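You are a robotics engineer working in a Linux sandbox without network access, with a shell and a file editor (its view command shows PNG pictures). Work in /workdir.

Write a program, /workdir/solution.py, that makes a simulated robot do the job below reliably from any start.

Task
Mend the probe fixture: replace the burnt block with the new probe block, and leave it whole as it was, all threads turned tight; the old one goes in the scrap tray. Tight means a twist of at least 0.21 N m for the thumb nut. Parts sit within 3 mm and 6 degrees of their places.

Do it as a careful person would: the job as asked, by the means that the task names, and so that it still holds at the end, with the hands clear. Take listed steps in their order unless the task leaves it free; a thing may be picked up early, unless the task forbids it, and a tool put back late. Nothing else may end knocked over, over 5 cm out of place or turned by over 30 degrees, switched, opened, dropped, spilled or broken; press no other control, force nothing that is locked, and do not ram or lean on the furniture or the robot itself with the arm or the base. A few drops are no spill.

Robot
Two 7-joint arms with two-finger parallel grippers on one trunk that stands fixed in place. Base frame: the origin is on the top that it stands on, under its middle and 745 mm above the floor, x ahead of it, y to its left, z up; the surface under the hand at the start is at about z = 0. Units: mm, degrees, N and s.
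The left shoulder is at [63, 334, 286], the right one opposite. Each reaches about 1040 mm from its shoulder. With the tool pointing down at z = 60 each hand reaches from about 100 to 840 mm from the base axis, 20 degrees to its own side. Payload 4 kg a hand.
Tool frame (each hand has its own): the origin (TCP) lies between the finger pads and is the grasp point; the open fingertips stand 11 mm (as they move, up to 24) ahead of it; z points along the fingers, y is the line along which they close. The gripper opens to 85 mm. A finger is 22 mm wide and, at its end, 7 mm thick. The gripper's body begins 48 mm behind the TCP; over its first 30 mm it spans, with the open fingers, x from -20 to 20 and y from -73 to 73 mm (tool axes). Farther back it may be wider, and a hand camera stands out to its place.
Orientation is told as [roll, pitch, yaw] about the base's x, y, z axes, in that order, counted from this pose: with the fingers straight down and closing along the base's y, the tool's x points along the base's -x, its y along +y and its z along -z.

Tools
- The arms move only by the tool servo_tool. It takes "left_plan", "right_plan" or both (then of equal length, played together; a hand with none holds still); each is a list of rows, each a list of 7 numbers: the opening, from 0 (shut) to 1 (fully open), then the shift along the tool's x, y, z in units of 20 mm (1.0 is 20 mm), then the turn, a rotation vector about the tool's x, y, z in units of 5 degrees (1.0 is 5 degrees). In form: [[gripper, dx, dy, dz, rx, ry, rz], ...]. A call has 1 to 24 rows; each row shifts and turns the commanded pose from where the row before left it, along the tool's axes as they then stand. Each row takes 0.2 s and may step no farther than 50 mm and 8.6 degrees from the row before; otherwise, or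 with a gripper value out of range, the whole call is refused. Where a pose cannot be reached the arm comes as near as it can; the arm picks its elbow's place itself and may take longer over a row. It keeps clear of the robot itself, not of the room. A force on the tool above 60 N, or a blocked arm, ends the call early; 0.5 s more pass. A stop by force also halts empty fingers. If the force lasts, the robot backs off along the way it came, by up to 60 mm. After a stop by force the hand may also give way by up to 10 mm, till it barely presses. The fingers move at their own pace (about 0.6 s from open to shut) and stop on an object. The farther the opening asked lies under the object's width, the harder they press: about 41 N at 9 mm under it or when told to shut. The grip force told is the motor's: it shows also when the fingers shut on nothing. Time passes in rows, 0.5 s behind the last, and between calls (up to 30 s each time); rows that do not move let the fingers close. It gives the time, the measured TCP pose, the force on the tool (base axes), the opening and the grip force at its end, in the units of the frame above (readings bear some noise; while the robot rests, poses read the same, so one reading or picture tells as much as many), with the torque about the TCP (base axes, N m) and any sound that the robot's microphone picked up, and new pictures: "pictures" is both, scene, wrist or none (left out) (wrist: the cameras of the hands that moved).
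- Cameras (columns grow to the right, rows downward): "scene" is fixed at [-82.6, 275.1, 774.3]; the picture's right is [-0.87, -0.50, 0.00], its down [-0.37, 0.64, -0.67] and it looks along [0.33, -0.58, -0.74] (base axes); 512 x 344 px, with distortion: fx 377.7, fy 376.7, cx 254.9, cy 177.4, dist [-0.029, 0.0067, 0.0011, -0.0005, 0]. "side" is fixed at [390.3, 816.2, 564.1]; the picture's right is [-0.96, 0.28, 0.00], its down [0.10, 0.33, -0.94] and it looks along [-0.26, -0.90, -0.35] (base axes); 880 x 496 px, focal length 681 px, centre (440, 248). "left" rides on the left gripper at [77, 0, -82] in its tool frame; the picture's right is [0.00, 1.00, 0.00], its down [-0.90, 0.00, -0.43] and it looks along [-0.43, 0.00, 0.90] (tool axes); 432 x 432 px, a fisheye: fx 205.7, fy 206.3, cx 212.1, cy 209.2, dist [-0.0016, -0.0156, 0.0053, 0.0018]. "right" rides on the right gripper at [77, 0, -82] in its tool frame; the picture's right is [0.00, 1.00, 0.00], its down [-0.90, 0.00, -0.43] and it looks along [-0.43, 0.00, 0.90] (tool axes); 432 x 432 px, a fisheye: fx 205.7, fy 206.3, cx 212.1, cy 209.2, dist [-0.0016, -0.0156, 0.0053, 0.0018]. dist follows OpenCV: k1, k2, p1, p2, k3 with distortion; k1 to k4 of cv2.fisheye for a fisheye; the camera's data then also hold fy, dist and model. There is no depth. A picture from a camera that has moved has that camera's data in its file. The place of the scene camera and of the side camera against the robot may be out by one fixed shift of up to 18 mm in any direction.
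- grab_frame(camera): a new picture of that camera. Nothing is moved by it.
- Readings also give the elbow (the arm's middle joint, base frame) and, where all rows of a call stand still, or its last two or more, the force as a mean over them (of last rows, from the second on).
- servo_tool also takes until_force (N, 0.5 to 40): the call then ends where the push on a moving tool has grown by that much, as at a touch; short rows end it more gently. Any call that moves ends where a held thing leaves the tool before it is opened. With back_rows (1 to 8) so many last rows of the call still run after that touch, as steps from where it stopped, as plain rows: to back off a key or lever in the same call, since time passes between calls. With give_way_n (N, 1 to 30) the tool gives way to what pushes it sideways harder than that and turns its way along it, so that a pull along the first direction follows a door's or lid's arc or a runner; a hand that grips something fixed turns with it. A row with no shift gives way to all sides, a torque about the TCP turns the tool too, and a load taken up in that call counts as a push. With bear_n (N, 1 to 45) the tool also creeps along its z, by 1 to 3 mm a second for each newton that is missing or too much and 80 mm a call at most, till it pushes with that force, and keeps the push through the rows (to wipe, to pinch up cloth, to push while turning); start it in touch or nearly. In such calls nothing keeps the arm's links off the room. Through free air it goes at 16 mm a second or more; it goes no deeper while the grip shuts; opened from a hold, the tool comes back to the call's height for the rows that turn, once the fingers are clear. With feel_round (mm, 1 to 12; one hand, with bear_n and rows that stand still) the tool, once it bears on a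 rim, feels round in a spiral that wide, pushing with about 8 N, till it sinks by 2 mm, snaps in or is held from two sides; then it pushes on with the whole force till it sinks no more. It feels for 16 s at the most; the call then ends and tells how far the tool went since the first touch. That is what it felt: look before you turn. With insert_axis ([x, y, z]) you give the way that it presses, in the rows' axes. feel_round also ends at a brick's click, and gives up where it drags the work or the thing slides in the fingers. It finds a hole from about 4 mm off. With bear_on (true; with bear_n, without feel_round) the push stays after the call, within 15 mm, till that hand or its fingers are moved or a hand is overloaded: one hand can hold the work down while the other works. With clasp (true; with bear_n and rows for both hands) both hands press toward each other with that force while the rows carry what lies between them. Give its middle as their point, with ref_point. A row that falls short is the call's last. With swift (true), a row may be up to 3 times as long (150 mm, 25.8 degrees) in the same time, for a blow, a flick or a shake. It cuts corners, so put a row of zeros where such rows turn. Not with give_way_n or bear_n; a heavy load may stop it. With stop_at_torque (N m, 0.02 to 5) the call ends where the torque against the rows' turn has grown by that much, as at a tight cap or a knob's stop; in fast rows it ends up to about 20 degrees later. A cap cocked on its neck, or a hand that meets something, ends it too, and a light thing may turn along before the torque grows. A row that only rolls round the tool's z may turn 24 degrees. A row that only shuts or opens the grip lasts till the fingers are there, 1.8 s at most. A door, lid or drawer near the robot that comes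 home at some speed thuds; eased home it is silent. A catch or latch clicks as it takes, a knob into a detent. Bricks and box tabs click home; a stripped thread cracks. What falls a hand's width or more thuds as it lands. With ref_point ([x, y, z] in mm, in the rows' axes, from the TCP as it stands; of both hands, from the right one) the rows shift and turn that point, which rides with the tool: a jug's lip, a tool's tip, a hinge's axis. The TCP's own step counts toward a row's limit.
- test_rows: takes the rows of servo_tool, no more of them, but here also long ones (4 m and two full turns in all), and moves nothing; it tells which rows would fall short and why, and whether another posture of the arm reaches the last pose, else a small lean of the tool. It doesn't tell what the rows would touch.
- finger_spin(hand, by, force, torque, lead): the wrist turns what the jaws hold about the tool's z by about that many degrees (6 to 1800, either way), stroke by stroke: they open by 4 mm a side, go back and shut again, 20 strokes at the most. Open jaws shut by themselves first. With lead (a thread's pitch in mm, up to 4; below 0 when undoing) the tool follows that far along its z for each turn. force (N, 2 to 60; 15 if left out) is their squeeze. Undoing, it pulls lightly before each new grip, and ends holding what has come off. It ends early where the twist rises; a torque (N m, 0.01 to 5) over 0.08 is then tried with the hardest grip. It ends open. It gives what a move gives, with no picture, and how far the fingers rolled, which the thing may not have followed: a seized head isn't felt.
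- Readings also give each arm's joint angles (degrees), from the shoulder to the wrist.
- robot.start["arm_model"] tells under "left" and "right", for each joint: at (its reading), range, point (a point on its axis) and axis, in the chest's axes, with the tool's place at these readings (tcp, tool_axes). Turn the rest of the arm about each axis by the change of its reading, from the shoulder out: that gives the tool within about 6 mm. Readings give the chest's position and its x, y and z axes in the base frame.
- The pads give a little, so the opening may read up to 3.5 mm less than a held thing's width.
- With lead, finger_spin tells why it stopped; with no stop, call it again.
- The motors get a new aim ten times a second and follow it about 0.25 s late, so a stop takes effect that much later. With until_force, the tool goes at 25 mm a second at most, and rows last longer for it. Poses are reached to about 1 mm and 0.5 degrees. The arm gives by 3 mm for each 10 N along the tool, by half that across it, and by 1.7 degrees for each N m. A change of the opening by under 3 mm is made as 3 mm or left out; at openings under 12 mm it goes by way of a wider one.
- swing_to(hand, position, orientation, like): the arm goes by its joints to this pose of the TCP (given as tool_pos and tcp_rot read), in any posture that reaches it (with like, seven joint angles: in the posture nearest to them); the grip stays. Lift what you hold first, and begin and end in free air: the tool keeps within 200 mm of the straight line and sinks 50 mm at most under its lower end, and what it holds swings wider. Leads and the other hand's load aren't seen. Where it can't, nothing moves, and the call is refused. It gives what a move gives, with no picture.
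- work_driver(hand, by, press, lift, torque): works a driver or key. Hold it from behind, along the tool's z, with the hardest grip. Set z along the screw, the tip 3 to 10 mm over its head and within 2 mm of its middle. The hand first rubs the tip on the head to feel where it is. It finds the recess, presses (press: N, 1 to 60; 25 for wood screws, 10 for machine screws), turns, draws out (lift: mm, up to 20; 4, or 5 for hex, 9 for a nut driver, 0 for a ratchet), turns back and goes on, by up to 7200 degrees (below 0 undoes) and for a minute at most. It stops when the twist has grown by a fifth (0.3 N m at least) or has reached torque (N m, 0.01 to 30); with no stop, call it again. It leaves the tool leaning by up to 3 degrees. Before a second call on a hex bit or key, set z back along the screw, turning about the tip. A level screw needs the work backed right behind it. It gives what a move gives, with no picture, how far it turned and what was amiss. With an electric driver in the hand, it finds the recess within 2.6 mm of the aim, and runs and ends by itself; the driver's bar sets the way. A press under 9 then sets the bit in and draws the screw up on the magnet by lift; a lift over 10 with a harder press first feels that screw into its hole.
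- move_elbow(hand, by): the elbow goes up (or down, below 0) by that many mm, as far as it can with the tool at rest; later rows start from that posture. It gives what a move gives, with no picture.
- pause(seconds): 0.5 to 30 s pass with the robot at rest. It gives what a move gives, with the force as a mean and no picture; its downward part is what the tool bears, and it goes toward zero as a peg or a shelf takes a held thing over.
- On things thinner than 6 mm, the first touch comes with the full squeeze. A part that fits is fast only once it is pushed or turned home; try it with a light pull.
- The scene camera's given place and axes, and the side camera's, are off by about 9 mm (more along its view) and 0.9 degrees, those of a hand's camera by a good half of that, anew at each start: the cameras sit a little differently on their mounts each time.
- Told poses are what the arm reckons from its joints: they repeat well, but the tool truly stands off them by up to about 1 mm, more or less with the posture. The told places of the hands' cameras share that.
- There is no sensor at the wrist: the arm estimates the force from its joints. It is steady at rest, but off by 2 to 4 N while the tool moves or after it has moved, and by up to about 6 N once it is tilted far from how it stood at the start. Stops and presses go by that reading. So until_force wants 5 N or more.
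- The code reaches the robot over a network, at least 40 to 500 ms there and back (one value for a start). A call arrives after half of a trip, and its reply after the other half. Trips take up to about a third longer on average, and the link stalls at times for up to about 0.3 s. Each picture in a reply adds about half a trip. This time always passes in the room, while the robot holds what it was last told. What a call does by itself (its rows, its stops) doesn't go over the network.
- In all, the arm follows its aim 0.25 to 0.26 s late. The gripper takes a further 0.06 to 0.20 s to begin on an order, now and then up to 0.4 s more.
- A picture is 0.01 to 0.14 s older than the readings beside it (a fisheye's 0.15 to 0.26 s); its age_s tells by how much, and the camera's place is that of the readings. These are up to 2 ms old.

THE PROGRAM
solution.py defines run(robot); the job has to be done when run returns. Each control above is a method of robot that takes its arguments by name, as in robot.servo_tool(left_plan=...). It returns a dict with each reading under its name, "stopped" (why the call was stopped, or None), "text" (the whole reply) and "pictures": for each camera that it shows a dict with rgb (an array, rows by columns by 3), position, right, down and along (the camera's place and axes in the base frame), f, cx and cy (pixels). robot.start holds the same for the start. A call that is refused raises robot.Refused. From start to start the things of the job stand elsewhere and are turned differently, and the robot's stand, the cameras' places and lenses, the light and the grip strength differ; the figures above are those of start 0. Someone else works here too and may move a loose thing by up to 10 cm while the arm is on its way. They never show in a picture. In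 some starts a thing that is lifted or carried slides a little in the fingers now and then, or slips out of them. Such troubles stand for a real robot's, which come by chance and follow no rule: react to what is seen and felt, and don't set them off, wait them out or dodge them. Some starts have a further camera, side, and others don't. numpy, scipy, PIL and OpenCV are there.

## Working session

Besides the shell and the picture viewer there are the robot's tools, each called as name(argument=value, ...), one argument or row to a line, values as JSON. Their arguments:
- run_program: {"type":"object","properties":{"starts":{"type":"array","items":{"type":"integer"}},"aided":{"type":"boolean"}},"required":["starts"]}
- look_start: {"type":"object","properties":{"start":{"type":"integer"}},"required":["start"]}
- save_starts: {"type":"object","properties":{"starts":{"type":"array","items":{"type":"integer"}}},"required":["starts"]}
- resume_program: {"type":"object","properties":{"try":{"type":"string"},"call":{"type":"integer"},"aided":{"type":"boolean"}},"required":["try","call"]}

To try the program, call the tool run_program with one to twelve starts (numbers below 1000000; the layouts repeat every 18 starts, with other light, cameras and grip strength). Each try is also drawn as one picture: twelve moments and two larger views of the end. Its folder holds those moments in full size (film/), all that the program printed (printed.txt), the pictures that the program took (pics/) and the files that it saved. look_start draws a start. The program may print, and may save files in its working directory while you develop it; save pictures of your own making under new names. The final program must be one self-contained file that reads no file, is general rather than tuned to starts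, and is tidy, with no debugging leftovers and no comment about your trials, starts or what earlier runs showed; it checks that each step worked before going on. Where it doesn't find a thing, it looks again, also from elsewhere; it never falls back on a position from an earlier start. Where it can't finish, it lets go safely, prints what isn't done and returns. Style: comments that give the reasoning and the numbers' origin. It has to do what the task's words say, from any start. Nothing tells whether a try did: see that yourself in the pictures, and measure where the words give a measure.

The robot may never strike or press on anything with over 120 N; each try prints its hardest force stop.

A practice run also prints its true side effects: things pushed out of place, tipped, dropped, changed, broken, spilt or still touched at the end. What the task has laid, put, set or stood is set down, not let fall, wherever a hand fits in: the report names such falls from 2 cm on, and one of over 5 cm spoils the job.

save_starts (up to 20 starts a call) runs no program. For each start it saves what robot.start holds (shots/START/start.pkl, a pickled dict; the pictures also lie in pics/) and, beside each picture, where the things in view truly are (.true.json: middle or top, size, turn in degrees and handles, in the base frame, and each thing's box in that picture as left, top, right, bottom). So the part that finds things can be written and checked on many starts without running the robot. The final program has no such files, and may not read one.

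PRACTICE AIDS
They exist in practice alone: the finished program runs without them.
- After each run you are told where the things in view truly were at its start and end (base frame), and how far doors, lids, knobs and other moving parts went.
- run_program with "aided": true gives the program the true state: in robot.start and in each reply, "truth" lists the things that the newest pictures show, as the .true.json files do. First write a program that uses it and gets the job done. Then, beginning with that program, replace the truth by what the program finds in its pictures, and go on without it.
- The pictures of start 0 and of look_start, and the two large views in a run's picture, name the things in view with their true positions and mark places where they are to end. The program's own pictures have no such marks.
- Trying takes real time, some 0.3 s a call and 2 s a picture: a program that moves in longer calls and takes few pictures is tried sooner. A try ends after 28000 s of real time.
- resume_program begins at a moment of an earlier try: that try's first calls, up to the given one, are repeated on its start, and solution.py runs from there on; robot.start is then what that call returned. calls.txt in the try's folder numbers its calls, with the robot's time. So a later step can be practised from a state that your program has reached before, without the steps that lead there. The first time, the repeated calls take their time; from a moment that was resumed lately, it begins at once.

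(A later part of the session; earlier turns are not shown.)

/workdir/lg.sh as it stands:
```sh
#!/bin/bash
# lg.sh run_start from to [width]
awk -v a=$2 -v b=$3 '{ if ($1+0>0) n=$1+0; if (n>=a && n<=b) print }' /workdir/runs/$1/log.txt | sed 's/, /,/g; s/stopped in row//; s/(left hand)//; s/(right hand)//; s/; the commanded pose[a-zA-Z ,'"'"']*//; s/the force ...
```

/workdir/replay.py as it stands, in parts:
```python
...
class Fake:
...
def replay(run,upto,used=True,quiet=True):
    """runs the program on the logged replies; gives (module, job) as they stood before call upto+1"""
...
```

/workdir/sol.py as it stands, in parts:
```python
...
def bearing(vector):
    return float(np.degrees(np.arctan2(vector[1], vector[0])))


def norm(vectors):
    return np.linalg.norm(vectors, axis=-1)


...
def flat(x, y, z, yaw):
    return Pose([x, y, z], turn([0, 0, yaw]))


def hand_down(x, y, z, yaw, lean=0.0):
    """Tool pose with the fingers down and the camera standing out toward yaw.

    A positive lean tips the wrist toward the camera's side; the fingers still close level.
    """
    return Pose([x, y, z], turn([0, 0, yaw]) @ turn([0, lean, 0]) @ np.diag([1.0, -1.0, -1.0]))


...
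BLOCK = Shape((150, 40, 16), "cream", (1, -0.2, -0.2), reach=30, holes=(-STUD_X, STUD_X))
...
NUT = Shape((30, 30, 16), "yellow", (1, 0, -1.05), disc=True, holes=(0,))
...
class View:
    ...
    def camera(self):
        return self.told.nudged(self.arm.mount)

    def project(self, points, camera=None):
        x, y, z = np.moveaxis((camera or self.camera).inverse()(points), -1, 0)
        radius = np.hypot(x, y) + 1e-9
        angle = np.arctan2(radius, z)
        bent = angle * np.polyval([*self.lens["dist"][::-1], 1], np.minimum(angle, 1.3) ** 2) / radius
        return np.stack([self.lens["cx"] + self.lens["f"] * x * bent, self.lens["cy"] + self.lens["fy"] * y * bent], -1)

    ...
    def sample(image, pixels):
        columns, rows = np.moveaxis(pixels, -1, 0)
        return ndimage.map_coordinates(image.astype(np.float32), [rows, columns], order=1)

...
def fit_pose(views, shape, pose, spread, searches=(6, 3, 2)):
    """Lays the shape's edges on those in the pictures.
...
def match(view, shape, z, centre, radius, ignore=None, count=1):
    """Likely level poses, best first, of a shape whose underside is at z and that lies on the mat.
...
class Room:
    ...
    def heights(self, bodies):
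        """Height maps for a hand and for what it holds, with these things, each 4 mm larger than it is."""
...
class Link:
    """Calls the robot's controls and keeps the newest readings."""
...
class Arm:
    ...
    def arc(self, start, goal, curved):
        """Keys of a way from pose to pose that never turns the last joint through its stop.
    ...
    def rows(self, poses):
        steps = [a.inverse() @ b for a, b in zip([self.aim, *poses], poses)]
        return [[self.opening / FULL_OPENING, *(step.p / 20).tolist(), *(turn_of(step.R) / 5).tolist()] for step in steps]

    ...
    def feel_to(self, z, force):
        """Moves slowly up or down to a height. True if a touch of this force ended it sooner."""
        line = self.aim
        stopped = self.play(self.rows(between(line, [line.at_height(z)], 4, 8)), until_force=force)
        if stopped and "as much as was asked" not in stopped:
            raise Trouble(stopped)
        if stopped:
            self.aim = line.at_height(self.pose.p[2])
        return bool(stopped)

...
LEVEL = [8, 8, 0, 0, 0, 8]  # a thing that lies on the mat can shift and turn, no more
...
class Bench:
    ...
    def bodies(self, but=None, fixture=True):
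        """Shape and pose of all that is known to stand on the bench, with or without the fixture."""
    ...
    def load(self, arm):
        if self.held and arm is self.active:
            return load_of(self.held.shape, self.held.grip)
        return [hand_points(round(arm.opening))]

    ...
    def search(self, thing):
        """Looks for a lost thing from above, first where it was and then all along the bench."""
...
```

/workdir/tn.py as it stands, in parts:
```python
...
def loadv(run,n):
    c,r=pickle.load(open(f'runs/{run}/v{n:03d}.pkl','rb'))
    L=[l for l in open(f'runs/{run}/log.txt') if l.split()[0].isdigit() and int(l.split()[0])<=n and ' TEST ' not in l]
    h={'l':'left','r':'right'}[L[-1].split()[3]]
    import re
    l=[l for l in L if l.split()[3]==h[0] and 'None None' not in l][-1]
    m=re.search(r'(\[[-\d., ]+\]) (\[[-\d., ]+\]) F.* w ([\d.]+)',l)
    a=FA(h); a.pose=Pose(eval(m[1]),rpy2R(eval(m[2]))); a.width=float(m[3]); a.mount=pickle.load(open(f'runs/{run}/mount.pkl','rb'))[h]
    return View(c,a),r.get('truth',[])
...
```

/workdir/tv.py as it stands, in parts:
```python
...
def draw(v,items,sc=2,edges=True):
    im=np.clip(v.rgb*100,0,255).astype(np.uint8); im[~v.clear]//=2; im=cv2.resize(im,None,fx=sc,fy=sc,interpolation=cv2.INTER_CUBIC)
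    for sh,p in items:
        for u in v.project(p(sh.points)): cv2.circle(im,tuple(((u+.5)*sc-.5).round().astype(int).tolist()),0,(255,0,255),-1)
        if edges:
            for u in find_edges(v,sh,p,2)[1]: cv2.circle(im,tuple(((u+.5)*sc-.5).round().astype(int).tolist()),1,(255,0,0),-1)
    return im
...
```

```bash
cd /workdir && ./lg.sh 016_start1 9 70 330 | awk '/TEST/{k=substr($0,index($0,"TEST")); gsub(/[0-9.,]+/,"",k); c[k]++; if(c[k]==1)print; next}{print substr($0,1,110)}'; echo; ./lg.sh 016_start7 9 70 110 | grep -v TEST
```

```text
9 19.7 survey/use/park r 0  [156.4,-527.2,484.1] [-0.2,0.1,139.5] F [0.7,0.3,1.1] Tz -0.08 w 85.2  
11 24.1 survey/look_from/follow l 17  [215.0,-259.0,309.0] [0.0,-0.1,104.4] F [0.3,-0.8,-0.1] Tz -0.02 w 85.2 
12 24.1 survey/look_from/look/look l 0  None None F None Tz 0 w None   probe[152,46,15]51/0 guide[177,-265,45]
13 survey/look_from/route/test TEST left : row 3 (row 3: the arm would meet the other arm; short by 26.0 mm and 26.0 degrees; another posture of the arm reaches the last pose)
16 30.4 survey/look_from/follow l 18  [185.8,-257.7,199.2] [0.2,-0.3,-8.3] F [-0.1,0.3,-1.7] Tz 0.22 w 85.2  
17 30.4 survey/look_from/look/look l 0  None None F None Tz 0 w None   probe[152,46,15]51/0 guide[177,-265,45]
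30 survey/look_from/route/test TEST left : row 1,2 (row 1: the arm would meet the other arm; short by 19.0 mm and 23.0 degrees; no clear posture reaches the last pose from here; it does with the tool turned by [-15.0,-2.0,0.0] degrees about the base axes)
## Not finished: the fixture can't be measured well enough.

9 17.6 survey/use/park r 0  [152.2,-527.0,483.5] [-0.3,0.1,139.4] F [0.0,1.2,0.1] Tz -0.03 w 85.1  
11 21.7 survey/look_from/follow l 17  [200.0,-262.9,309.0] [-0.3,0.1,102.9] F [-0.1,-1.6,0.3] Tz 0.01 w 85.1  
12 21.7 survey/look_from/look/look l 0  None None F None Tz 0 w None   probe[61,-188,15]51/0 guide[177,-265,45
18 27.7 survey/look_from/follow l 18  [169.7,-262.8,199.1] [0.0,0.1,-9.8] F [-1.2,-1.6,-0.1] Tz -0.11 w 85.1  
19 27.7 survey/look_from/look/look l 0  None None F None Tz 0 w None   probe[61,-188,15]51/0 guide[177,-265,45
## Not finished: the fixture can't be measured well enough.
```

```bash
cd /workdir && cat > ev.sh <<'E'
#!/bin/bash
# ev.sh run from to : notes and pictures with the truth of one thing (regex), tests counted
awk -v a=$2 -v b=$3 '{ if ($1+0>0) n=$1+0; if (n>=a && n<=b) print }' /workdir/runs/$1/log.txt | python3 -c "
import sys,re
k=sys.argv[1]; t=0; last=''
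for l in sys.stdin:
    if ' TEST ' in l: t+=1; continue
    if l.startswith('##'): print(l.strip()[:120]); continue
    w=l.split()
    if len(w)<4: continue
    m=re.search(r'\[([-\d., ]+)\] \[([-\d., ]+)\] F',l)
    if m: last='@%.0f,%.0f,%.0f'%eval(m[1])+'/%.0f'%eval(m[2])[2]+' w'+re.search(r' w ([\d.]+)',l)[1]
    if 'STOP' in l and 'as much as' not in l and 'torque' not in l: print(w[0],w[2],last,l[l.index('STOP'):].strip()[:110])
    if 'None None' in l: print(w[0],w[2].replace('/look',''),w[3],last,*re.findall(r'(?:%s)\[\S+'%k,l),f'({t} tests failed)' if t else ''); t=0
" "${4:-zzz}"
E
chmod +x ev.sh; ./ev.sh 016_start0 20 282 thumb | cut -c1-150
```

```text
21 survey_from l @178,-271,151/141 w85.2 thumb[177,-203,58]-90/0 thumb[177,-327,58]-90/0 
24 survey_from l @179,-271,171/-144 w85.2 thumb[177,-203,58]-90/0 thumb[177,-327,58]-90/0 
30 pick l @178,-327,101/150 w52.4 thumb[177,-203,58]-90/0 thumb[177,-327,58]-90/0 (3 tests failed)
87 set_aside/measure_grip l @288,-152,54/-170 w28.8 thumb[177,-203,58]-90/0 thumb[287,-152,35]-155/0 (19 tests failed)
## grip thumb nut [ 0.7 -1.  -0.2] [0. 0. 0.] 0.87
92 set_aside l @287,-152,53/-170 w52.4 thumb[177,-203,58]-90/0 thumb[287,-153,8]-155/0 
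## The thumb nut is on the mat.
95 pick l @176,-204,100/90 w52.4 thumb[177,-203,58]-90/0 thumb[287,-153,8]-155/0 
126 set_aside/measure_grip l @63,-152,55/162 w29.2 thumb[64,-152,35]-125/0 thumb[287,-153,8]-155/0 (7 tests failed)
## grip thumb nut [ 0.6 -1.2 -0.5] [0. 0. 0.] 0.93
131 set_aside l @62,-152,53/162 w52.4 thumb[63,-153,8]-125/0 thumb[287,-153,8]-155/0 
## The thumb nut is on the mat.
134 pick l @178,-265,89/90 w70.4 thumb[63,-153,8]-125/0 thumb[287,-153,8]-155/0 
142 set_aside/measure_grip l @241,-24,49/105 w48.0 thumb[63,-153,8]-125/0 thumb[287,-153,8]-155/0 
## grip guide plate [-1.4 -0.4 -0.4] [-0.  -0.4 -0. ] 1.0
147 set_aside l @240,-24,49/105 w70.0 thumb[63,-153,8]-125/0 thumb[287,-153,8]-155/0 
## The guide plate is on the mat.
150 pick l @177,-265,74/90 w62.0 thumb[63,-153,8]-125/0 thumb[287,-153,8]-155/0 
158 set_aside/measure_grip l @337,24,49/105 w40.0 thumb[63,-153,8]-125/0 thumb[287,-153,8]-155/0 
## grip burnt block [-1.  -0.4 -0.1] [ 0.  -0.2 -0.3] 1.0
163 set_aside l @336,25,50/105 w62.4 thumb[63,-153,8]-125/0 thumb[287,-153,8]-155/0 
170 pick r @335,26,51/-75 w62.4 thumb[63,-153,8]-125/0 thumb[287,-153,8]-155/0 
173 pick r @336,28,27/-75 w62.0 thumb[63,-153,8]-125/0 thumb[287,-153,8]-155/0 
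179 put_home/measure_grip r @132,-580,56/82 w40.0 thumb[63,-153,8]-125/0 thumb[287,-153,8]-155/0 
## grip burnt block [-2.8 -1.5 -1.3] [-0.4 -0.1 -0.1] 0.85
## The burnt block is in the tray.
190 pick l @124,-63,50/130 w62.4 thumb[63,-153,8]-125/0 thumb[287,-153,8]-155/0 
193 pick l @125,-62,25/130 w62.4 thumb[63,-153,8]-125/0 thumb[287,-153,8]-155/0 
198 put_home/measure_grip l @178,-264,102/90 w40.0 thumb[63,-153,8]-125/0 thumb[287,-153,8]-155/0 
## grip probe block [ 0.5 -0.5 -0.2] [-0.8 -0.7  0.2] 0.91
## short 0.0
203 put_home l @177,-265,74/90 w62.4 thumb[63,-153,8]-125/0 thumb[287,-153,8]-155/0 
## The probe block is on the fixture.
207 pick l @240,-25,48/105 w70.4 thumb[63,-153,8]-125/0 thumb[287,-153,8]-155/0 
210 pick l @241,-25,23/105 w70.4 thumb[63,-153,8]-125/0 thumb[287,-153,8]-155/0 
215 put_home/measure_grip l @178,-265,100/90 w48.0 thumb[63,-153,8]-125/0 thumb[287,-153,8]-155/0 
## grip guide plate [ 0.1 -0.6 -0.2] [-0.5 -0.7  0.2] 0.97
## short 0.4
220 put_home l @177,-266,89/90 w70.0 thumb[63,-153,8]-125/0 thumb[287,-153,8]-155/0 
## The guide plate is on the fixture.
230 pick l @288,-153,51/120 w52.0 thumb[63,-153,8]-125/0 thumb[287,-153,8]-155/0 (6 tests failed)
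## The thumb nut has been moved.
233 search_from l @289,-152,170/115 w52.0 thumb[63,-153,8]-125/0 thumb[287,-153,8]-155/0 
236 search_from l @288,-153,290/115 w52.0 thumb[63,-153,8]-125/0 thumb[287,-153,8]-155/0 
239 search_from l @330,-175,299/117 w52.0 thumb[63,-153,8]-125/0 thumb[287,-153,8]-155/0 
242 search_from l @170,-175,300/102 w52.0 thumb[63,-153,8]-125/0 thumb[287,-153,8]-155/0 
252 pick l @287,-154,50/120 w52.0 thumb[63,-153,8]-125/0 thumb[366,-93,8]-155/0 (6 tests failed)
## The thumb nut has been moved.
258 pick l @341,-114,50/90 w52.0 thumb[63,-153,8]-125/0 thumb[366,-93,8]-155/0 (2 tests failed)
## The thumb nut has been moved.
## Trouble with the thumb nut: no hand reaches the thumb nut.
## Trouble with the thumb nut: no hand reaches the thumb nut.
## Trouble with the thumb nut: no hand reaches the thumb nut.
## Trouble with the thumb nut: no hand reaches the thumb nut.
## Trouble with the thumb nut: no hand reaches the thumb nut.
## Trouble with the thumb nut: no hand reaches the thumb nut.
## Trouble with the thumb nut: no hand reaches the thumb nut.
## Trouble with the thumb nut: no hand reaches the thumb nut.
## Trouble with the thumb nut: no hand reaches the thumb nut.
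## Trouble with the thumb nut: no hand reaches the thumb nut.
## Trouble with the thumb nut: no hand reaches the thumb nut.
## Trouble with the thumb nut: no hand reaches the thumb nut.
## Not finished: the thumb nut could not be brought to the fixture.
```

```bash
cd /workdir && cat > /tmp/t.py <<'E'
import sys; sys.path.insert(0,'/workdir')
from tn import *
ims=[]
for n in (230,233,258):
    v,T=loadv('016_start0',n)
    t=max([t for t in T if t['name']=='thumb nut'],key=lambda t:t['centre'][0]); P=flat(*t['centre'][:2],0,0)
    r=match(v,NUT,0,P.p,20,count=2); p,ag=fit_pose([v],NUT,r[0][1],LEVEL)
    print(n,[(round(s,2),np.round(q.p-P.p)) for s,q in r],np.round(p.p-P.p,1),ag)
    u=v.project(P([[8,0,16],[0,8,16],[-8,0,16],[0,-8,16]])); print(np.round(np.array([v.sample(v.rgb[...,i],u) for i in range(3)]).T,2).tolist())
    ims.append(draw(v,[],1))
Image.fromarray(np.hstack(ims)).save('/tmp/a.png')
E
python /tmp/t.py
```

```text
230 [(0.52, array([ 3., -6.,  0.])), (-0.25, array([20., 20.,  0.]))] [ 2.9 -4.4  0. ] 0.38095238095238093
[[1.809999942779541, 1.8600000143051147, 1.899999976158142], [1.809999942779541, 1.8600000143051147, 1.899999976158142], [1.7999999523162842, 1.850000023841858, 1.8899999856948853], [1.7999999523162842, 1.840000033378601, 1.8799999952316284]]
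233 [(0.34, array([0., 0., 0.])), (-9.0, array([-20., -20.,   0.]))] [ 1.2 -2.3  0. ] 0.3333333333333333
[[1.909999966621399, 1.9299999475479126, 1.9500000476837158], [1.909999966621399, 1.9299999475479126, 2.009999990463257], [1.909999966621399, 1.9199999570846558, 1.9900000095367432], [1.899999976158142, 1.9299999475479126, 1.9800000190734863]]
258 [(0.58, array([-2., -2.,  0.])), (-9.0, array([-20., -20.,   0.]))] [ 0.4 -0.8  0. ] 1.0
[[0.33000001311302185, 0.36000001430511475, 0.25], [1.1200000047683716, 0.9100000262260437, 0.28999999165534973], [1.2100000381469727, 1.0, 0.3199999928474426], [1.059999942779541, 0.8600000143051147, 0.25999999046325684]]
```

View /tmp/a.png

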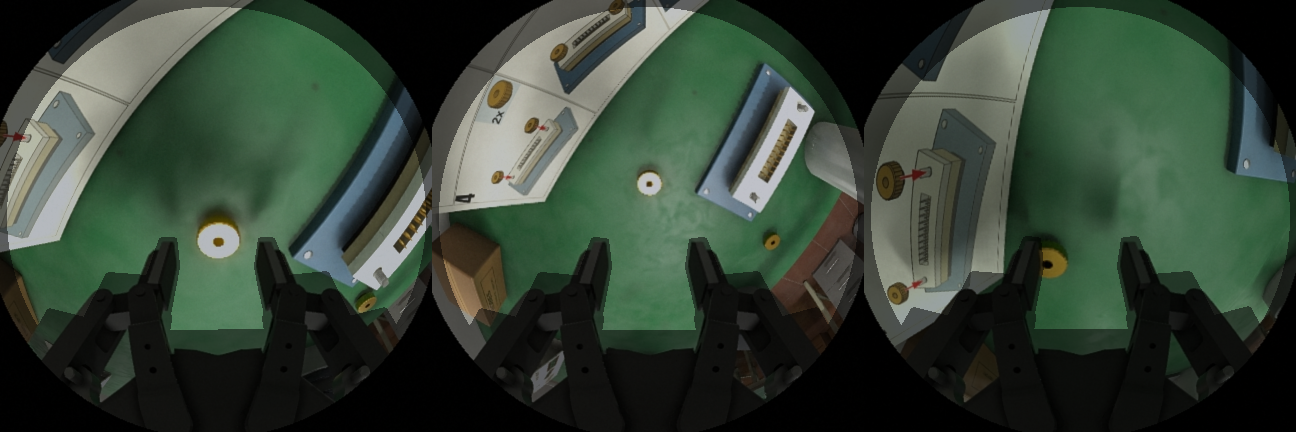

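```bash
cd /workdir && ./ev.sh 016_start2 25 140 'thumb|guide|scrap' | grep -v "^## grip" | cut -c1-190 | awk '!/search_from/ || ++c<3'; ./lg.sh 016_start2 77 84 170 | grep -v None
```

```text
27 pick l @178,-228,100/90 w52.4 guide[177,-165,45]-90/0 thumb[177,-103,58]-90/0 thumb[177,-227,58]-90/0 scrap[226,-447,20]-59/0 
51 set_aside/measure_grip l @48,-167,54/161 w30.0 guide[177,-165,45]-90/0 thumb[177,-103,58]-90/0 thumb[48,-167,34]-143/0 scrap[226,-447,20]-59/0 
56 set_aside l @46,-168,53/161 w52.1 guide[177,-165,45]-90/0 thumb[177,-103,58]-90/0 thumb[47,-168,8]-143/0 scrap[226,-447,20]-59/0 
## The thumb nut is on the mat.
59 pick l @176,-104,101/90 w52.1 guide[177,-165,45]-90/0 thumb[177,-103,58]-90/0 thumb[47,-168,8]-143/0 scrap[226,-447,20]-59/0 
80 pick/follow @177,-104,110/-165 w15.7 STOP stopped in row 2 (left hand): the held thing left the tool; the commanded pose is now the measured one
## Trouble with the thumb nut: stopped in row 2 (left hand): the held thing left the tool; the commanded pose is now the
85 search_from l @178,-103,171/104 w51.5 guide[177,-165,45]-90/0 thumb[107,122,15]-59/90 thumb[47,-168,8]-143/0 scrap[226,-447,20]-59/0 
88 search_from l @177,-104,291/104 w51.5 guide[177,-165,45]-90/0 thumb[107,122,15]-59/90 thumb[47,-168,8]-143/0 scrap[226,-447,20]-59/0 
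## The thumb nut is on the mat.
109 pick l @178,-166,90/90 w70.8 guide[177,-165,45]-90/0 thumb[107,122,15]-59/90 thumb[47,-168,8]-143/0 scrap[226,-447,20]-59/0 
116 set_aside/go_over/follow @288,-7,94/105 w35.6 STOP stopped in row 7 (left hand): the held thing left the tool; the commanded pose is now the measured one
## Trouble with the guide plate: stopped in row 7 (left hand): the held thing left the tool; the commanded pose is now t
## The guide plate is on the mat.
125 pick l @177,-132,75/91 w61.6 guide[271,-33,5]-78/0 thumb[107,122,15]-59/90 thumb[47,-168,8]-143/0 scrap[226,-447,20]-59/0 
133 put_home/measure_grip l @207,-410,57/121 w40.0 guide[271,-33,5]-78/0 thumb[107,122,15]-59/90 thumb[47,-168,8]-143/0 scrap[226,-447,20]-59/0 
## The scrap tray has been moved.
77 231.8 pick/unscrew/stroke l 18  [178.0,-103.1,85.8] [-0.4,0.1,14.6] F [0.0,1.6,0.0] Tz -0.04 w 40.9  
78 235.1 pick/unscrew/stroke l 9  [177.2,-103.1,85.9] [0.2,0.0,-165.2] F [-1.5,2.6,1.3] Tz 0.08 w 29.7  
79 236.1 pick/feel_to l 2 {'until_force': 15} [177.5,-103.6,92.9] [0.3,0.0,-165.3] F [-1.6,2.8,-1.1] Tz 0.02 w 29.7  
80 237.2 pick/follow l 2  [177.1,-103.5,110.5] [0.2,0.0,-165.3] F [-0.5,0.3,-1.4] Tz -0.07 w 15.7 STOP  2 : the held thing left the tool
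## Trouble with the thumb nut:  2 : the held thing left the tool.
81 238.5 back_off/grip l 2  [177.1,-103.4,110.4] [0.2,0.0,-165.3] F [-0.5,0.4,-1.4] Tz -0.05 w 51.5  
82 239.6 back_off/rise/follow l 2  [177.1,-103.4,110.4] [0.2,0.0,-165.3] F [-0.4,0.3,-1.3] Tz -0.06 w 51.5  
84 242.9 search/look_from/follow l 13  [177.5,-103.0,170.7] [0.1,0.1,104.4] F [-1.4,1.3,-1.2] Tz -0.03 w 51.5  
```

```bash
cd /workdir && ./ev.sh 016_start2 141 740 'thumb' | cut -c1-150 | awk '/search_from/{c++; if(c>2)next} !/search_from/{if(c>2)print "  ("c" search views)"; c=0} {print}' | uniq -f3 | head -60
```

```text
142 search_from l @170,-255,299/150 w40.0 thumb[107,122,15]-59/90 thumb[47,-168,8]-143/0 
145 put_home/measure_grip l @203,-408,54/122 w40.0 thumb[107,122,15]-59/90 thumb[47,-168,8]-143/0 
## grip burnt block [-0.2  0.1 -0.6] [-0.1  0.   0.1] 0.91
## The burnt block is in the tray.
153 pick l @160,152,52/176 w62.4 thumb[107,122,15]-59/90 thumb[47,-168,8]-143/0 
156 pick l @161,152,27/176 w62.4 thumb[107,122,15]-59/90 thumb[47,-168,8]-143/0 
161 put_home/measure_grip l @177,-171,104/90 w40.0 thumb[107,122,15]-59/90 thumb[47,-168,8]-143/0 
## grip probe block [ 1.4 -0.7 -0.9] [-0.1 -0.3  0. ] 0.89
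## short 25.4
164 put_home @177,-171,51/90 w40.0 STOP stopped in row 2 (left hand): it sank and bears again, or is held from two sides; the commanded pose is n
## felt -1.0
167 put_home l @177,-171,77/90 w62.4 thumb[107,122,15]-59/90 thumb[47,-168,8]-143/0 
## The probe block is on the fixture.
171 pick l @271,-32,48/102 w70.3 thumb[107,122,15]-59/90 thumb[47,-168,8]-143/0 
## The guide plate has been moved.
175 pick l @308,9,49/102 w70.3 thumb[107,122,15]-59/90 thumb[47,-168,8]-143/0 
## The guide plate has been moved.
179 pick l @332,35,48/100 w70.3 thumb[107,122,15]-59/90 thumb[47,-168,8]-143/0 
182 pick l @332,35,24/100 w70.3 thumb[107,122,15]-59/90 thumb[47,-168,8]-143/0 
187 put_home/measure_grip l @177,-166,101/90 w47.9 thumb[107,122,15]-59/90 thumb[47,-168,8]-143/0 
## grip guide plate [ 0.1 -0.6 -0.2] [ 0.  -0.4  0.2] 0.97
## short 9.4
## Trouble with the guide plate: the arm fell short.
## The guide plate is on the fixture.
228 pick l @49,-169,52/120 w52.1 thumb[107,122,15]-59/90 thumb[47,-168,8]-143/0 (30 tests failed)
## The thumb nut has been moved.
232 search_from l @48,-168,171/138 w52.1 thumb[107,122,15]-59/90 thumb[47,-168,8]-143/0 (1 tests failed)
235 search_from l @48,-169,290/88 w52.1 thumb[107,122,15]-59/90 thumb[47,-168,8]-143/0 
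316 pick l @46,-168,50/60 w52.1 thumb[107,122,15]-59/90 thumb[47,-168,8]-143/0 (78 tests failed)
319 pick l @46,-170,26/60 w52.1 thumb[107,122,15]-59/90 thumb[47,-168,8]-143/0 
324 set_aside/measure_grip l @48,-169,51/60 w29.7 thumb[107,122,15]-59/90 thumb[49,-167,33]-143/0 
## grip thumb nut [ 0.4 -0.7 -0.8] [0. 0. 0.] 0.9
329 set_aside l @47,-168,51/60 w52.4 thumb[107,122,15]-59/90 thumb[48,-167,8]-144/0 
363 pick l @48,-168,51/120 w52.4 thumb[107,122,15]-59/90 thumb[48,-167,8]-144/0 (30 tests failed)
## The thumb nut has been moved.
367 search_from l @47,-168,171/138 w52.4 thumb[107,122,15]-59/90 thumb[48,-167,8]-144/0 (1 tests failed)
370 search_from l @47,-169,290/88 w52.4 thumb[107,122,15]-59/90 thumb[48,-167,8]-144/0 
451 pick l @47,-167,50/60 w52.4 thumb[107,122,15]-59/90 thumb[48,-167,8]-144/0 (78 tests failed)
454 pick l @47,-168,25/60 w52.4 thumb[107,122,15]-59/90 thumb[48,-167,8]-144/0 
459 set_aside/measure_grip l @48,-168,50/60 w29.7 thumb[107,122,15]-59/90 thumb[48,-167,33]-143/1 
## grip thumb nut [-0.  -0.4 -0.2] [0. 0. 0.] 0.87
464 set_aside l @47,-167,50/60 w52.4 thumb[107,122,15]-59/90 thumb[48,-166,8]-143/0 
498 pick l @48,-168,51/120 w52.4 thumb[107,122,15]-59/90 thumb[48,-166,8]-143/0 (30 tests failed)
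## The thumb nut has been moved.
502 search_from l @48,-168,170/138 w52.4 thumb[107,122,15]-59/90 thumb[48,-166,8]-143/0 (1 tests failed)
505 search_from l @48,-168,291/88 w52.4 thumb[107,122,15]-59/90 thumb[48,-166,8]-143/0 
586 pick l @48,-166,50/60 w52.4 thumb[107,122,15]-59/90 thumb[48,-166,8]-143/0 (78 tests failed)
589 pick l @48,-168,26/60 w52.4 thumb[107,122,15]-59/90 thumb[48,-166,8]-143/0 
594 set_aside/measure_grip l @48,-168,50/60 w29.7 thumb[107,122,15]-59/90 thumb[49,-166,33]-143/0 
## grip thumb nut [ 0.8 -0.5 -1.2] [0. 0. 0.] 0.87
599 set_aside l @47,-169,50/60 w52.4 thumb[107,122,15]-59/90 thumb[48,-168,8]-143/0 
633 pick l @47,-170,51/120 w52.4 thumb[107,122,15]-59/90 thumb[48,-168,8]-143/0 (30 tests failed)
## The thumb nut has been moved.
637 search_from l @48,-170,170/138 w52.4 thumb[107,122,15]-59/90 thumb[48,-168,8]-143/0 (1 tests failed)
640 search_from l @48,-169,291/88 w52.4 thumb[107,122,15]-59/90 thumb[48,-168,8]-143/0 
721 pick l @47,-166,51/60 w52.4 thumb[107,122,15]-59/90 thumb[48,-168,8]-143/0 (78 tests failed)
724 pick l @48,-169,26/60 w52.4 thumb[107,122,15]-59/90 thumb[48,-168,8]-143/0 
729 set_aside/measure_grip l @48,-168,50/60 w29.7 thumb[107,122,15]-59/90 thumb[49,-167,33]-142/0 
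## grip thumb nut [ 0.4 -0.4 -0.9] [0. 0. 0.] 0.97
## Trouble with the thumb nut: something lies where the thumb nut was to go.
```

```bash
cd /workdir && cat > tf.sh <<'E'
#!/bin/bash
# tally of test failures
./lg.sh $1 $2 $3 400 | grep TEST | sed -E 's/^[0-9]+ //; s/row [0-9,]+ \(row [0-9]+://; s/short by [0-9.]+ mm and [0-9.]+ degrees//; s/; it does with.*//; s/ of the arm reaches the last pose//; s/\/route\/test TEST//' | sort | uniq -c | sort -rn | head -${4:-6} | cut -c1-170
E
chmod +x tf.sh; ./tf.sh 016_start2 190 316; ./tf.sh 016_start0 50 90; ./lg.sh 016_start2 188 195 170 | grep -v None; ./ev.sh 016_start9 130 254 probe | cut -c1-110 | grep -v "^## grip"; ./ev.sh 016_start8 120 134 probe | cut -c1-110
```

```text
     96 pick/approach/can_carry left :  the arm would meet the other arm; ; another posture)
      6 pick/approach/go_over left :  the arm would meet the other arm; ; another posture)
      6 pick/approach/can_carry left :  the arm would meet the robot's body; ; another posture)
      1 search/look_from left :  the arm would meet the other arm; ; no clear posture reaches the last pose from here
      7 set_aside/go_over left :  the arm would meet the other arm; ; another posture)
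      3 set_aside/go_over left :  the arm would meet the robot's body; ; another posture)
188 345.0 put_home/lower_onto/follow l 2  [176.4,-164.8,100.8] [-0.2,0.2,90.1] F [-0.8,1.6,-2.2] Tz -0.02 w 47.9  
189 347.5 put_home/lower_onto/feel_to l 11 {'until_force': 6.0} [176.6,-165.7,73.7] [-0.2,0.2,90.1] F [1.0,0.9,-0.9] Tz 0.0 w 47.9 STOP  10 : force
## short 9.4
190 365.2 put_home l 2 {'bear_n': 8,'feel_round': 4} [177.8,-164.9,63.3] [0.0,0.7,90.4] F [-8.2,-7.1,6.9] Tz 0.21 w 47.9  
## felt -1.0
191 366.8 put_home/let_go/grip l 2  [177.7,-164.9,63.3] [0.0,0.7,90.4] F [-1.3,1.4,-0.1] Tz 0.17 w 70.0  
192 367.8 put_home/rise/follow l 2  [182.3,-158.2,82.2] [-0.3,0.1,90.4] F [-0.6,1.3,-0.1] Tz 0.07 w 70.0  
## Trouble with the guide plate: the arm fell short.
193 368.8 back_off/grip l 2  [182.2,-158.2,81.8] [-0.3,0.1,90.4] F [-0.7,1.3,0.1] Tz 0.04 w 70.0  
194 369.8 back_off/rise/follow l 2  [182.2,-158.2,81.9] [-0.3,0.1,90.4] F [-0.6,1.1,0.0] Tz 0.07 w 70.0  
## The guide plate is on the fixture.
195 pick/approach/can_carry/route/test TEST left : row 7,8 (row 7: the arm would meet the other arm; short by 123.0 mm and 0.0 degrees; another posture of the arm reaches
130 pick r  probe[73,166,15]47/0 
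136 set_aside/measure_grip r @352,-280,49/105 w40.0 probe[349,-273,39]-74/0 
141 set_aside r @351,-280,50/105 w62.4 probe[349,-274,15]-75/0 
147 pick r @355,-281,49/105 w62.4 probe[349,-274,15]-75/0 
150 pick r @352,-273,25/105 w62.4 probe[349,-274,15]-75/0 
155 set_aside/measure_grip r @352,-280,50/105 w40.0 probe[351,-281,40]-75/0 
160 set_aside r @350,-282,53/106 w62.4 probe[350,-282,15]-75/0 
166 pick r @354,-285,49/106 w62.4 probe[350,-282,15]-75/0 
## The probe block has been moved.
169 search_from r @356,-287,170/-171 w62.4 probe[350,-282,15]-75/0 
175 pick r @352,-278,50/105 w62.4 probe[350,-282,15]-75/0 
178 pick r @356,-288,25/105 w62.0 probe[350,-282,15]-75/0 
183 set_aside/measure_grip r @352,-280,50/105 w40.0 probe[350,-273,39]-75/0 
188 set_aside r @351,-285,53/105 w62.4 probe[348,-279,15]-75/0 
194 pick r @352,-279,49/105 w62.4 probe[348,-279,15]-75/0 
197 pick r @353,-286,25/105 w62.4 probe[348,-279,15]-75/0 
202 set_aside/measure_grip r @352,-281,50/105 w40.0 probe[349,-274,40]-75/0 
207 set_aside r @351,-286,53/105 w62.4 probe[349,-278,15]-75/0 
213 pick r @351,-278,49/105 w62.4 probe[349,-278,15]-75/0 
## The probe block has been moved.
216 search_from r @351,-278,170/-169 w62.4 probe[349,-278,15]-75/0 
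222 pick r @349,-278,48/105 w62.4 probe[349,-278,15]-75/0 
225 pick r @353,-286,24/105 w62.0 probe[349,-278,15]-75/0 
230 set_aside/measure_grip r @352,-281,49/105 w40.0 probe[349,-274,40]-75/1 
235 set_aside r @351,-286,52/106 w62.0 probe[348,-279,15]-74/0 
241 pick r @349,-277,50/105 w62.4 probe[348,-279,15]-74/0 
244 pick r @350,-277,25/105 w62.0 probe[348,-279,15]-74/0 
249 set_aside/measure_grip r @352,-279,50/105 w40.0 probe[351,-281,40]-75/0 
254 set_aside r @349,-280,53/105 w62.4 probe[350,-282,15]-75/0 
## Not finished: the probe block could not be brought to the fixture.
## The burnt block is in the tray.
127 pick r @45,114,50/-165 w62.0 probe[46,114,15]-166/0 
130 pick r @48,116,25/-165 w62.0 probe[46,114,15]-166/0 
## Trouble with the probe block: there is no room to set the probe block down.
## Trouble with the probe block: there is no room to set the probe block down.
## Trouble with the probe block: there is no room to set the probe block down.
```

```bash
cd /workdir && cat > /tmp/t.py <<'E'
import sys; sys.path.insert(0,'/workdir')
from tn import *
import replay
R=replay.Fake('016_start2',999).R
print([l for l in R[189][1]['text'].split('\n') if 'left_' not in l and 'right_' not in l and 'chest' not in l])
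ims=[]
for n in (166,175,183):
    v,T=loadv('016_start9',n)
    t=[t for t in T if t['name']=='probe block'][0]; P=flat(*t['centre'][:2],t['centre'][2]-15,t['yaw'])
    r=match(v,BLOCK,P.p[2],P.p,20,count=1); p,ag=fit_pose([v],BLOCK,r[0][1],LEVEL)
    print(n,[(round(s,2),np.round(q.p-P.p)) for s,q in r],np.round(p.p-P.p,1),ag)
    ims.append(draw(v,[(BLOCK,p)],1))
Image.fromarray(np.hstack(ims)).save('/tmp/a.png')
E
python /tmp/t.py
```

```text
['time: 365.2', "left joints allow a turn about the tool's z of: [210.0, -170.0]", 'the left tool went since the first touch: [1.1, 1.0, -0.7]']
166 [(0.78, array([3., 0., 0.]))] [2.2 1.3 0. ] 0.4423076923076923
175 [(0.8, array([3., 0., 0.]))] [2.2 1.6 0. ] 0.4326923076923077
183 [(0.53, array([3., 0., 0.]))] [3.7 0.8 0. ] 0.5555555555555556
```

View /tmp/a.png

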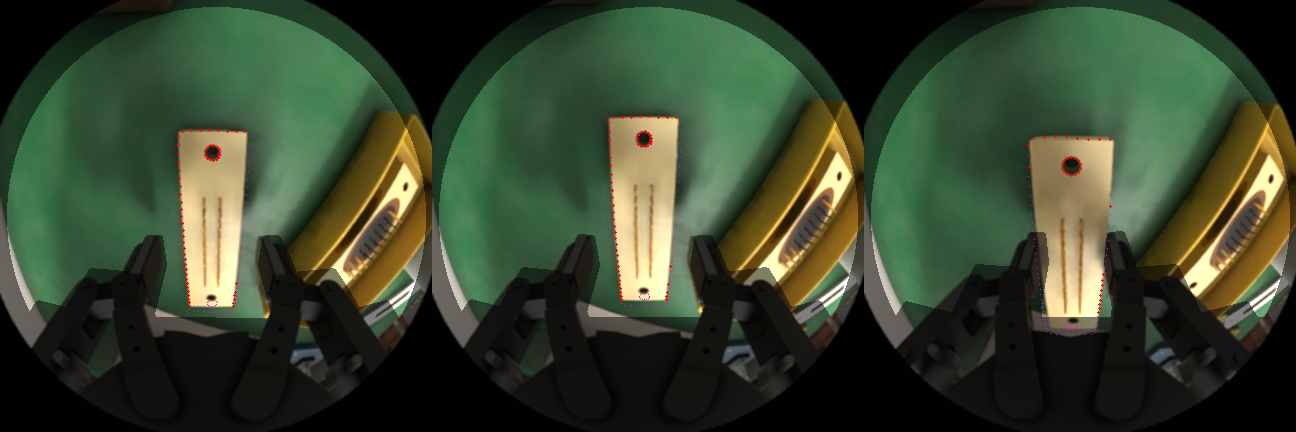

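```bash
cd /workdir && python - <<'E'
import replay,numpy as np
np.set_printoptions(precision=1,suppress=True)
m,j=replay.replay('016_start9',141)
print(j.worker.name,[(a.name,a.mount) for a in j.arms],j.fixture.p,j.fixture.yaw)
import cv2
h=j.room.heights(j.bodies())[1]
im=np.clip(h,0,255).astype(np.uint8)[::-1,::-1]; im=cv2.applyColorMap(im,cv2.COLORMAP_JET); cv2.imwrite('/tmp/a.png',cv2.resize(im,None,fx=2,fy=2,interpolation=0))
E
./ev.sh 016_start9 1 40 zz | cut -c1-100
```

```text
left [('left', array([ 4.2,  0.7, -1.4, -0.1, -0.4,  0.2])), ('right', array([0., 0., 0., 0., 0., 0.]))] [126.6 -15.2   0. ] 89.96005059183005
3 survey l @290,300,370/180 w85.3 
6 survey r @289,-301,369/-180 w85.3 
12 survey_from l @159,-14,309/106 w85.3 
15 survey_from l @131,-13,200/-9 w85.3 
18 survey_from l @130,-14,150/71 w85.3 
21 survey_from l @130,-13,149/141 w85.3 
24 survey_from l @130,-13,170/-144 w85.3 
27 pick l @126,-77,102/90 w52.4 
```

View /tmp/a.png

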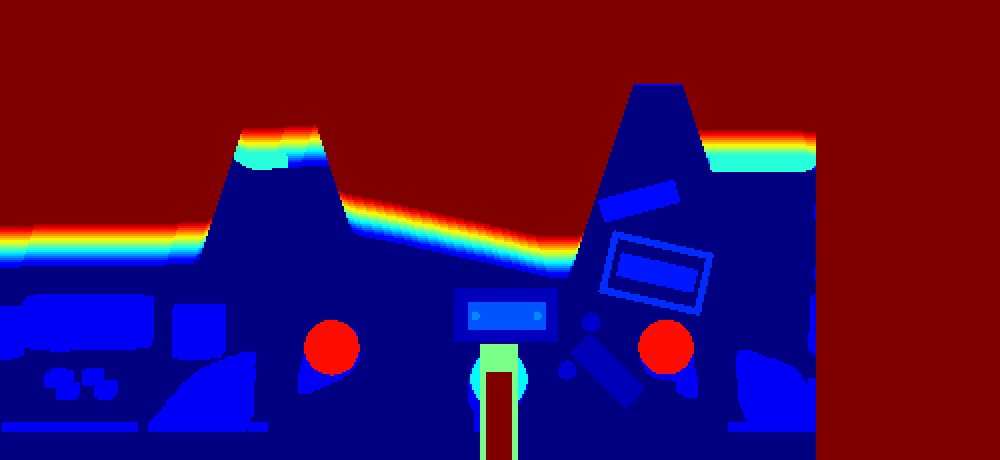

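```bash
cd /workdir && cat > solution.py <<'E'
import numpy as np
def run(robot):
    def S(tag,rows,**k):
        r=robot.servo_tool(left_plan=rows,**k)
        print(tag,r['time'],r['left_tool_pos'],r['left_tcp_rot'],r['left_wrist_force'],(r['stopped'] or '')[28:70],[l[-20:] for l in r['text'].split('\n') if 'since' in l]); return r
    g=36/85; Z=[g,0,0,0,0,0,0]
    S('bear',[Z]*4,bear_n=8)
    S('still',[Z]*2)
    S('up1',[[g,0,0,-.05,0,0,0],Z])
    S('up2',[[g,0,0,-.1,0,0,0],Z])
    S('feel',[Z]*2,bear_n=8,feel_round=4)
    S('still',[Z]*2)
    S('bear2',[Z]*2,bear_n=4)
    S('up1',[[g,0,0,-.05,0,0,0],Z])
    S('feel',[Z]*2,bear_n=8,feel_round=4)
    S('uf',[[g,0,0,.1,0,0,0]],until_force=2)
    S('up1',[[g,0,0,-.05,0,0,0],Z])
    g=70/85; Z=[g,0,0,0,0,0,0]
    S('open',[Z]*2)
    S('up25',[[g,0,0,-1.25,0,0,0],Z])
E
```

```text
(no output)
```

resume_program(
  try="016_start2",
  call=189,
)

```text
start 2: the program ran to its end; ended at 393 s after 13 calls; force stops 0; side effects: none; picture: runs/017_start2/film.png
truly, at the start (base frame, mm): probe block middle [154.0, 152.0, 15.0], turned -4.0 degrees; guide plate middle [177.0, -165.0, 45.0], turned -90.0 degrees; thumb nut middle [177.0, -103.0, 58.0], turned -90.0 degrees; thumb nut middle [177.0, -227.0, 58.0], turned -90.0 degrees; burnt block middle [177.0, -165.0, 39.0], turned -90.0 degrees; scrap tray top [226.0, -447.0, 4.0], turned -59.0 degrees; leaflet middle [470.0, -124.0, 133.0], turned -94.0 degrees; small pin carton middle [537.0, -665.0, 50.0], turned -89.0 degrees; scrap tray middle [226.0, -447.0, 20.0], turned -59.0 degrees; small probe carton middle [547.0, 255.0, 50.0], turned -86.0 degrees
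truly, at the end (base frame, mm): probe block middle [177.0, -164.0, 39.0], turned -90.0 degrees; guide plate middle [177.0, -165.0, 45.0], turned -89.0 degrees; thumb nut middle [107.0, 122.0, 15.0], turned -59.0 degrees; thumb nut middle [47.0, -168.0, 8.0], turned -143.0 degrees; burnt block middle [217.0, -431.0, 19.0], turned -59.0 degrees; scrap tray top [226.0, -447.0, 4.0], turned -59.0 degrees; leaflet middle [470.0, -124.0, 133.0], turned -94.0 degrees; scrap tray middle [226.0, -447.0, 20.0], turned -59.0 degrees
bear 348.8 [176.3, -165.7, 64.2] [-0.1, 0.2, 90.1] [-0.8, 1.5, 0.5]  []
still 349.8 [176.4, -165.8, 64.3] [-0.1, 0.2, 90.1] [-0.9, 1.9, 2.0]  []
up1 350.7 [176.4, -165.7, 64.2] [-0.2, 0.3, 90.1] [-1.0, 1.1, -0.4]  []
up2 351.7 [176.3, -165.6, 65.7] [-0.2, 0.2, 90.1] [0.1, 1.3, -1.5]  []
feel 368.9 [176.7, -165.4, 63.4] [-0.2, 0.9, 90.6] [5.7, -7.6, 6.2]  ['ch: [0.5, 0.6, -0.5]']
still 369.8 [176.7, -165.4, 63.4] [-0.2, 0.9, 90.5] [5.6, -7.7, 6.3]  []
bear2 370.8 [176.6, -165.3, 63.4] [-0.3, 0.9, 90.5] [6.0, -8.8, 2.8]  []
up1 371.7 [176.7, -165.3, 63.6] [-0.4, 1.0, 90.5] [6.1, -9.0, 0.8]  []
feel 389.0 [176.9, -166.8, 62.7] [-0.2, 0.4, 91.7] [-0.7, 1.9, 6.5]  ['h: [0.2, -1.3, -1.0]']
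uf 390.0 [176.9, -166.8, 62.7] [-0.2, 0.4, 91.6] [-0.9, 2.7, 1.0] : the force on the tool changed by as much []
up1 390.9 [176.9, -166.3, 63.2] [-0.2, 0.4, 91.6] [-1.2, 2.3, -2.4]  []
open 392.1 [176.9, -166.4, 63.3] [-0.2, 0.4, 91.6] [-1.2, 2.0, -1.3]  []
up25 393.1 [177.3, -166.7, 89.1] [-0.2, 0.4, 91.6] [-2.4, 1.0, -0.8]  []
```

```bash
cd /workdir && cat > solution.py <<'E'
import sys,re,pickle; sys.path.insert(0,'/workdir')
from sol import *
def run(robot):
    st=pickle.load(open('/workdir/shots/0/start.pkl','rb'))
    link=Link(robot); link.readings={**st,**robot.start}; a=Arm(link,'left'); a.opening=52; out=[]
    for c,ths in (((60,-330),(20,55,90)),((0,0),(-60,-30,0))):
      for th in ths:
        for z in (25,80,160,300):
          for tw in (-135,-90,-45,0,45,90,135):
            d=np.array([np.cos(np.radians(th)),np.sin(np.radians(th))])
            P=lambda r,z: np.r_[c+r*d,z]
            yaw=bearing(P(130,0)-a.shoulder)+tw
            stage=hand_down(300,-130,300,yaw)
            keys=a.arc(a.aim,stage,False)+[hand_down(*P(230,z),yaw)]; n=len(keys)
            keys+=[hand_down(*P(r,z),yaw) for r in range(220,60,-10)]
            t=link('test_rows',left_plan=a.rows(keys))['text']
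            m=re.search(r'\(row (\d+): ([^;]*); short by ([\d.]+)',t)
            out.append((c,th,z,tw,yaw,(int(m[1])-n,m[2],float(m[3])) if m else None))
    pickle.dump(out,open('bound.pkl','wb'))
E
```

```text
(no output)
```

resume_program(
  try="016_start0",
  call=11,
)

```text
start 0: the program ran to its end; ended at 35 s after 168 calls; force stops 0; side effects: none; picture: runs/018_start0/film.png
truly, at the start (base frame, mm): probe block middle [124.0, -62.0, 15.0], turned -50.0 degrees; guide plate middle [177.0, -265.0, 45.0], turned -90.0 degrees; thumb nut middle [177.0, -203.0, 58.0], turned -90.0 degrees; thumb nut middle [177.0, -327.0, 58.0], turned -90.0 degrees; burnt block middle [177.0, -265.0, 39.0], turned -90.0 degrees; scrap tray top [133.0, -581.0, 4.0], turned -98.0 degrees; leaflet middle [453.0, -293.0, 133.0], turned -104.0 degrees; small probe carton middle [547.0, 155.0, 50.0], turned -86.0 degrees; small pin carton middle [537.0, -765.0, 50.0], turned -89.0 degrees; scrap tray middle [133.0, -581.0, 20.0], turned -98.0 degrees
truly, at the end (base frame, mm): probe block middle [124.0, -62.0, 15.0], turned -50.0 degrees; guide plate middle [177.0, -265.0, 45.0], turned -90.0 degrees; thumb nut middle [177.0, -203.0, 58.0], turned -90.0 degrees; thumb nut middle [177.0, -327.0, 58.0], turned -90.0 degrees; burnt block middle [177.0, -265.0, 39.0], turned -90.0 degrees; scrap tray top [133.0, -581.0, 4.0], turned -98.0 degrees; leaflet middle [453.0, -293.0, 133.0], turned -104.0 degrees; scrap tray middle [133.0, -581.0, 20.0], turned -98.0 degrees
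```

```bash
cd /workdir && python - <<'E'
import pickle,itertools
o=pickle.load(open('runs/018_start0/bound.pkl','rb'))
for k,g in itertools.groupby(o,key=lambda r:r[:3]):
    print(k,*[ '   ok' if r[5] is None else (f'{230-10*r[5][0]+r[5][2]:4.0f}' if r[5][0]>0 else ' pre')+('o' if 'other' in r[5][1] else 'b' if 'body' in r[5][1] else '?') for r in g])
print({r[5][1] for r in o if r[5]})
E
```

```text
((60, -330), 20, 25)  124b  155b  139b  133b  118b  113b  109o
((60, -330), 20, 80)  128o  155b  136o  133b  118b  113b  109b
((60, -330), 20, 160)  134o  156o  139o  133b  118b  113o  104o
((60, -330), 20, 300)   96o   95o   95o  116o   96o    ok   95o
((60, -330), 55, 25)  130b  127b  152b  134b  130b  112o  114o
((60, -330), 55, 80)  130b  135o  152b  136o  130b  105o  109o
((60, -330), 55, 160)  130b  142o  160o  142o  130b  109o  119o
((60, -330), 55, 300)  124o  100o   96o  104o  124o  100o    ok
((60, -330), 90, 25)  105o  126b  130b  149b  130b  126b   97o
((60, -330), 90, 80)  103o  126b  136o  150b  137o  126b  103o
((60, -330), 90, 160)  110o  131b  143o  161o  145o  131b  106o
((60, -330), 90, 300)  101o  125o  111o  114o  101o  125o  105o
((0, 0), -60, 25)  111b  103b  110b   76b   74b  103b  110b
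((0, 0), -60, 80)  104b   80b   91b    ok    ok   80b   91b
((0, 0), -60, 160)   89b    ok  preo  preo    ok    ok   77b
((0, 0), -60, 300)    ok    ok    ok    ok    ok    ok    ok
((0, 0), -30, 25)  110b   86b  111b   96b    ok   81b  111b
((0, 0), -30, 80)   94b   74b   90b    ok    ok    ok   90b
((0, 0), -30, 160)    ok    ok    ok    ok    ok    ok    ok
((0, 0), -30, 300)    ok    ok    ok    ok    ok    ok    ok
((0, 0), 0, 25)   83b  108b   99b  111b   79b    ok   99b
((0, 0), 0, 80)    ok   94b   76b   90b    ok    ok   76b
((0, 0), 0, 160)    ok   74b    ok    ok    ok    ok    ok
((0, 0), 0, 300)    ok    ok    ok    ok    ok    ok    ok
{'the arm would meet the other arm', "the arm would meet the robot's body"}
```

```bash
cd /workdir
cat > /tmp/t.py <<'E'
import sys; sys.path.insert(0,'/workdir')
from tn import *
ims=[]
for n in (85,88,153,156,142):
    v,T=loadv('016_start2',n)
    u=v.project(np.array([107,122,15.])).astype(int); d=norm(v.camera.p-[107,122,15]); r=int(205*45/d); print(n,u,d)
    im=np.pad(np.clip(v.rgb*110,0,255).astype(np.uint8),((99,99),(99,99),(0,0))); ims.append(cv2.resize(im[u[1]+99-r:u[1]+99+r,u[0]+99-r:u[0]+99+r],(240,240),interpolation=cv2.INTER_CUBIC))
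Image.fromarray(np.hstack(ims)).save('/tmp/a.png')
E
python /tmp/t.py
```

```text
85 [217 309] 383.7555601695533
88 [215 266] 466.0830993951875
153 [253 262] 169.57156401634722
156 [259 290] 159.53869935588332
142 [ 94 259] 558.7688693294265
```

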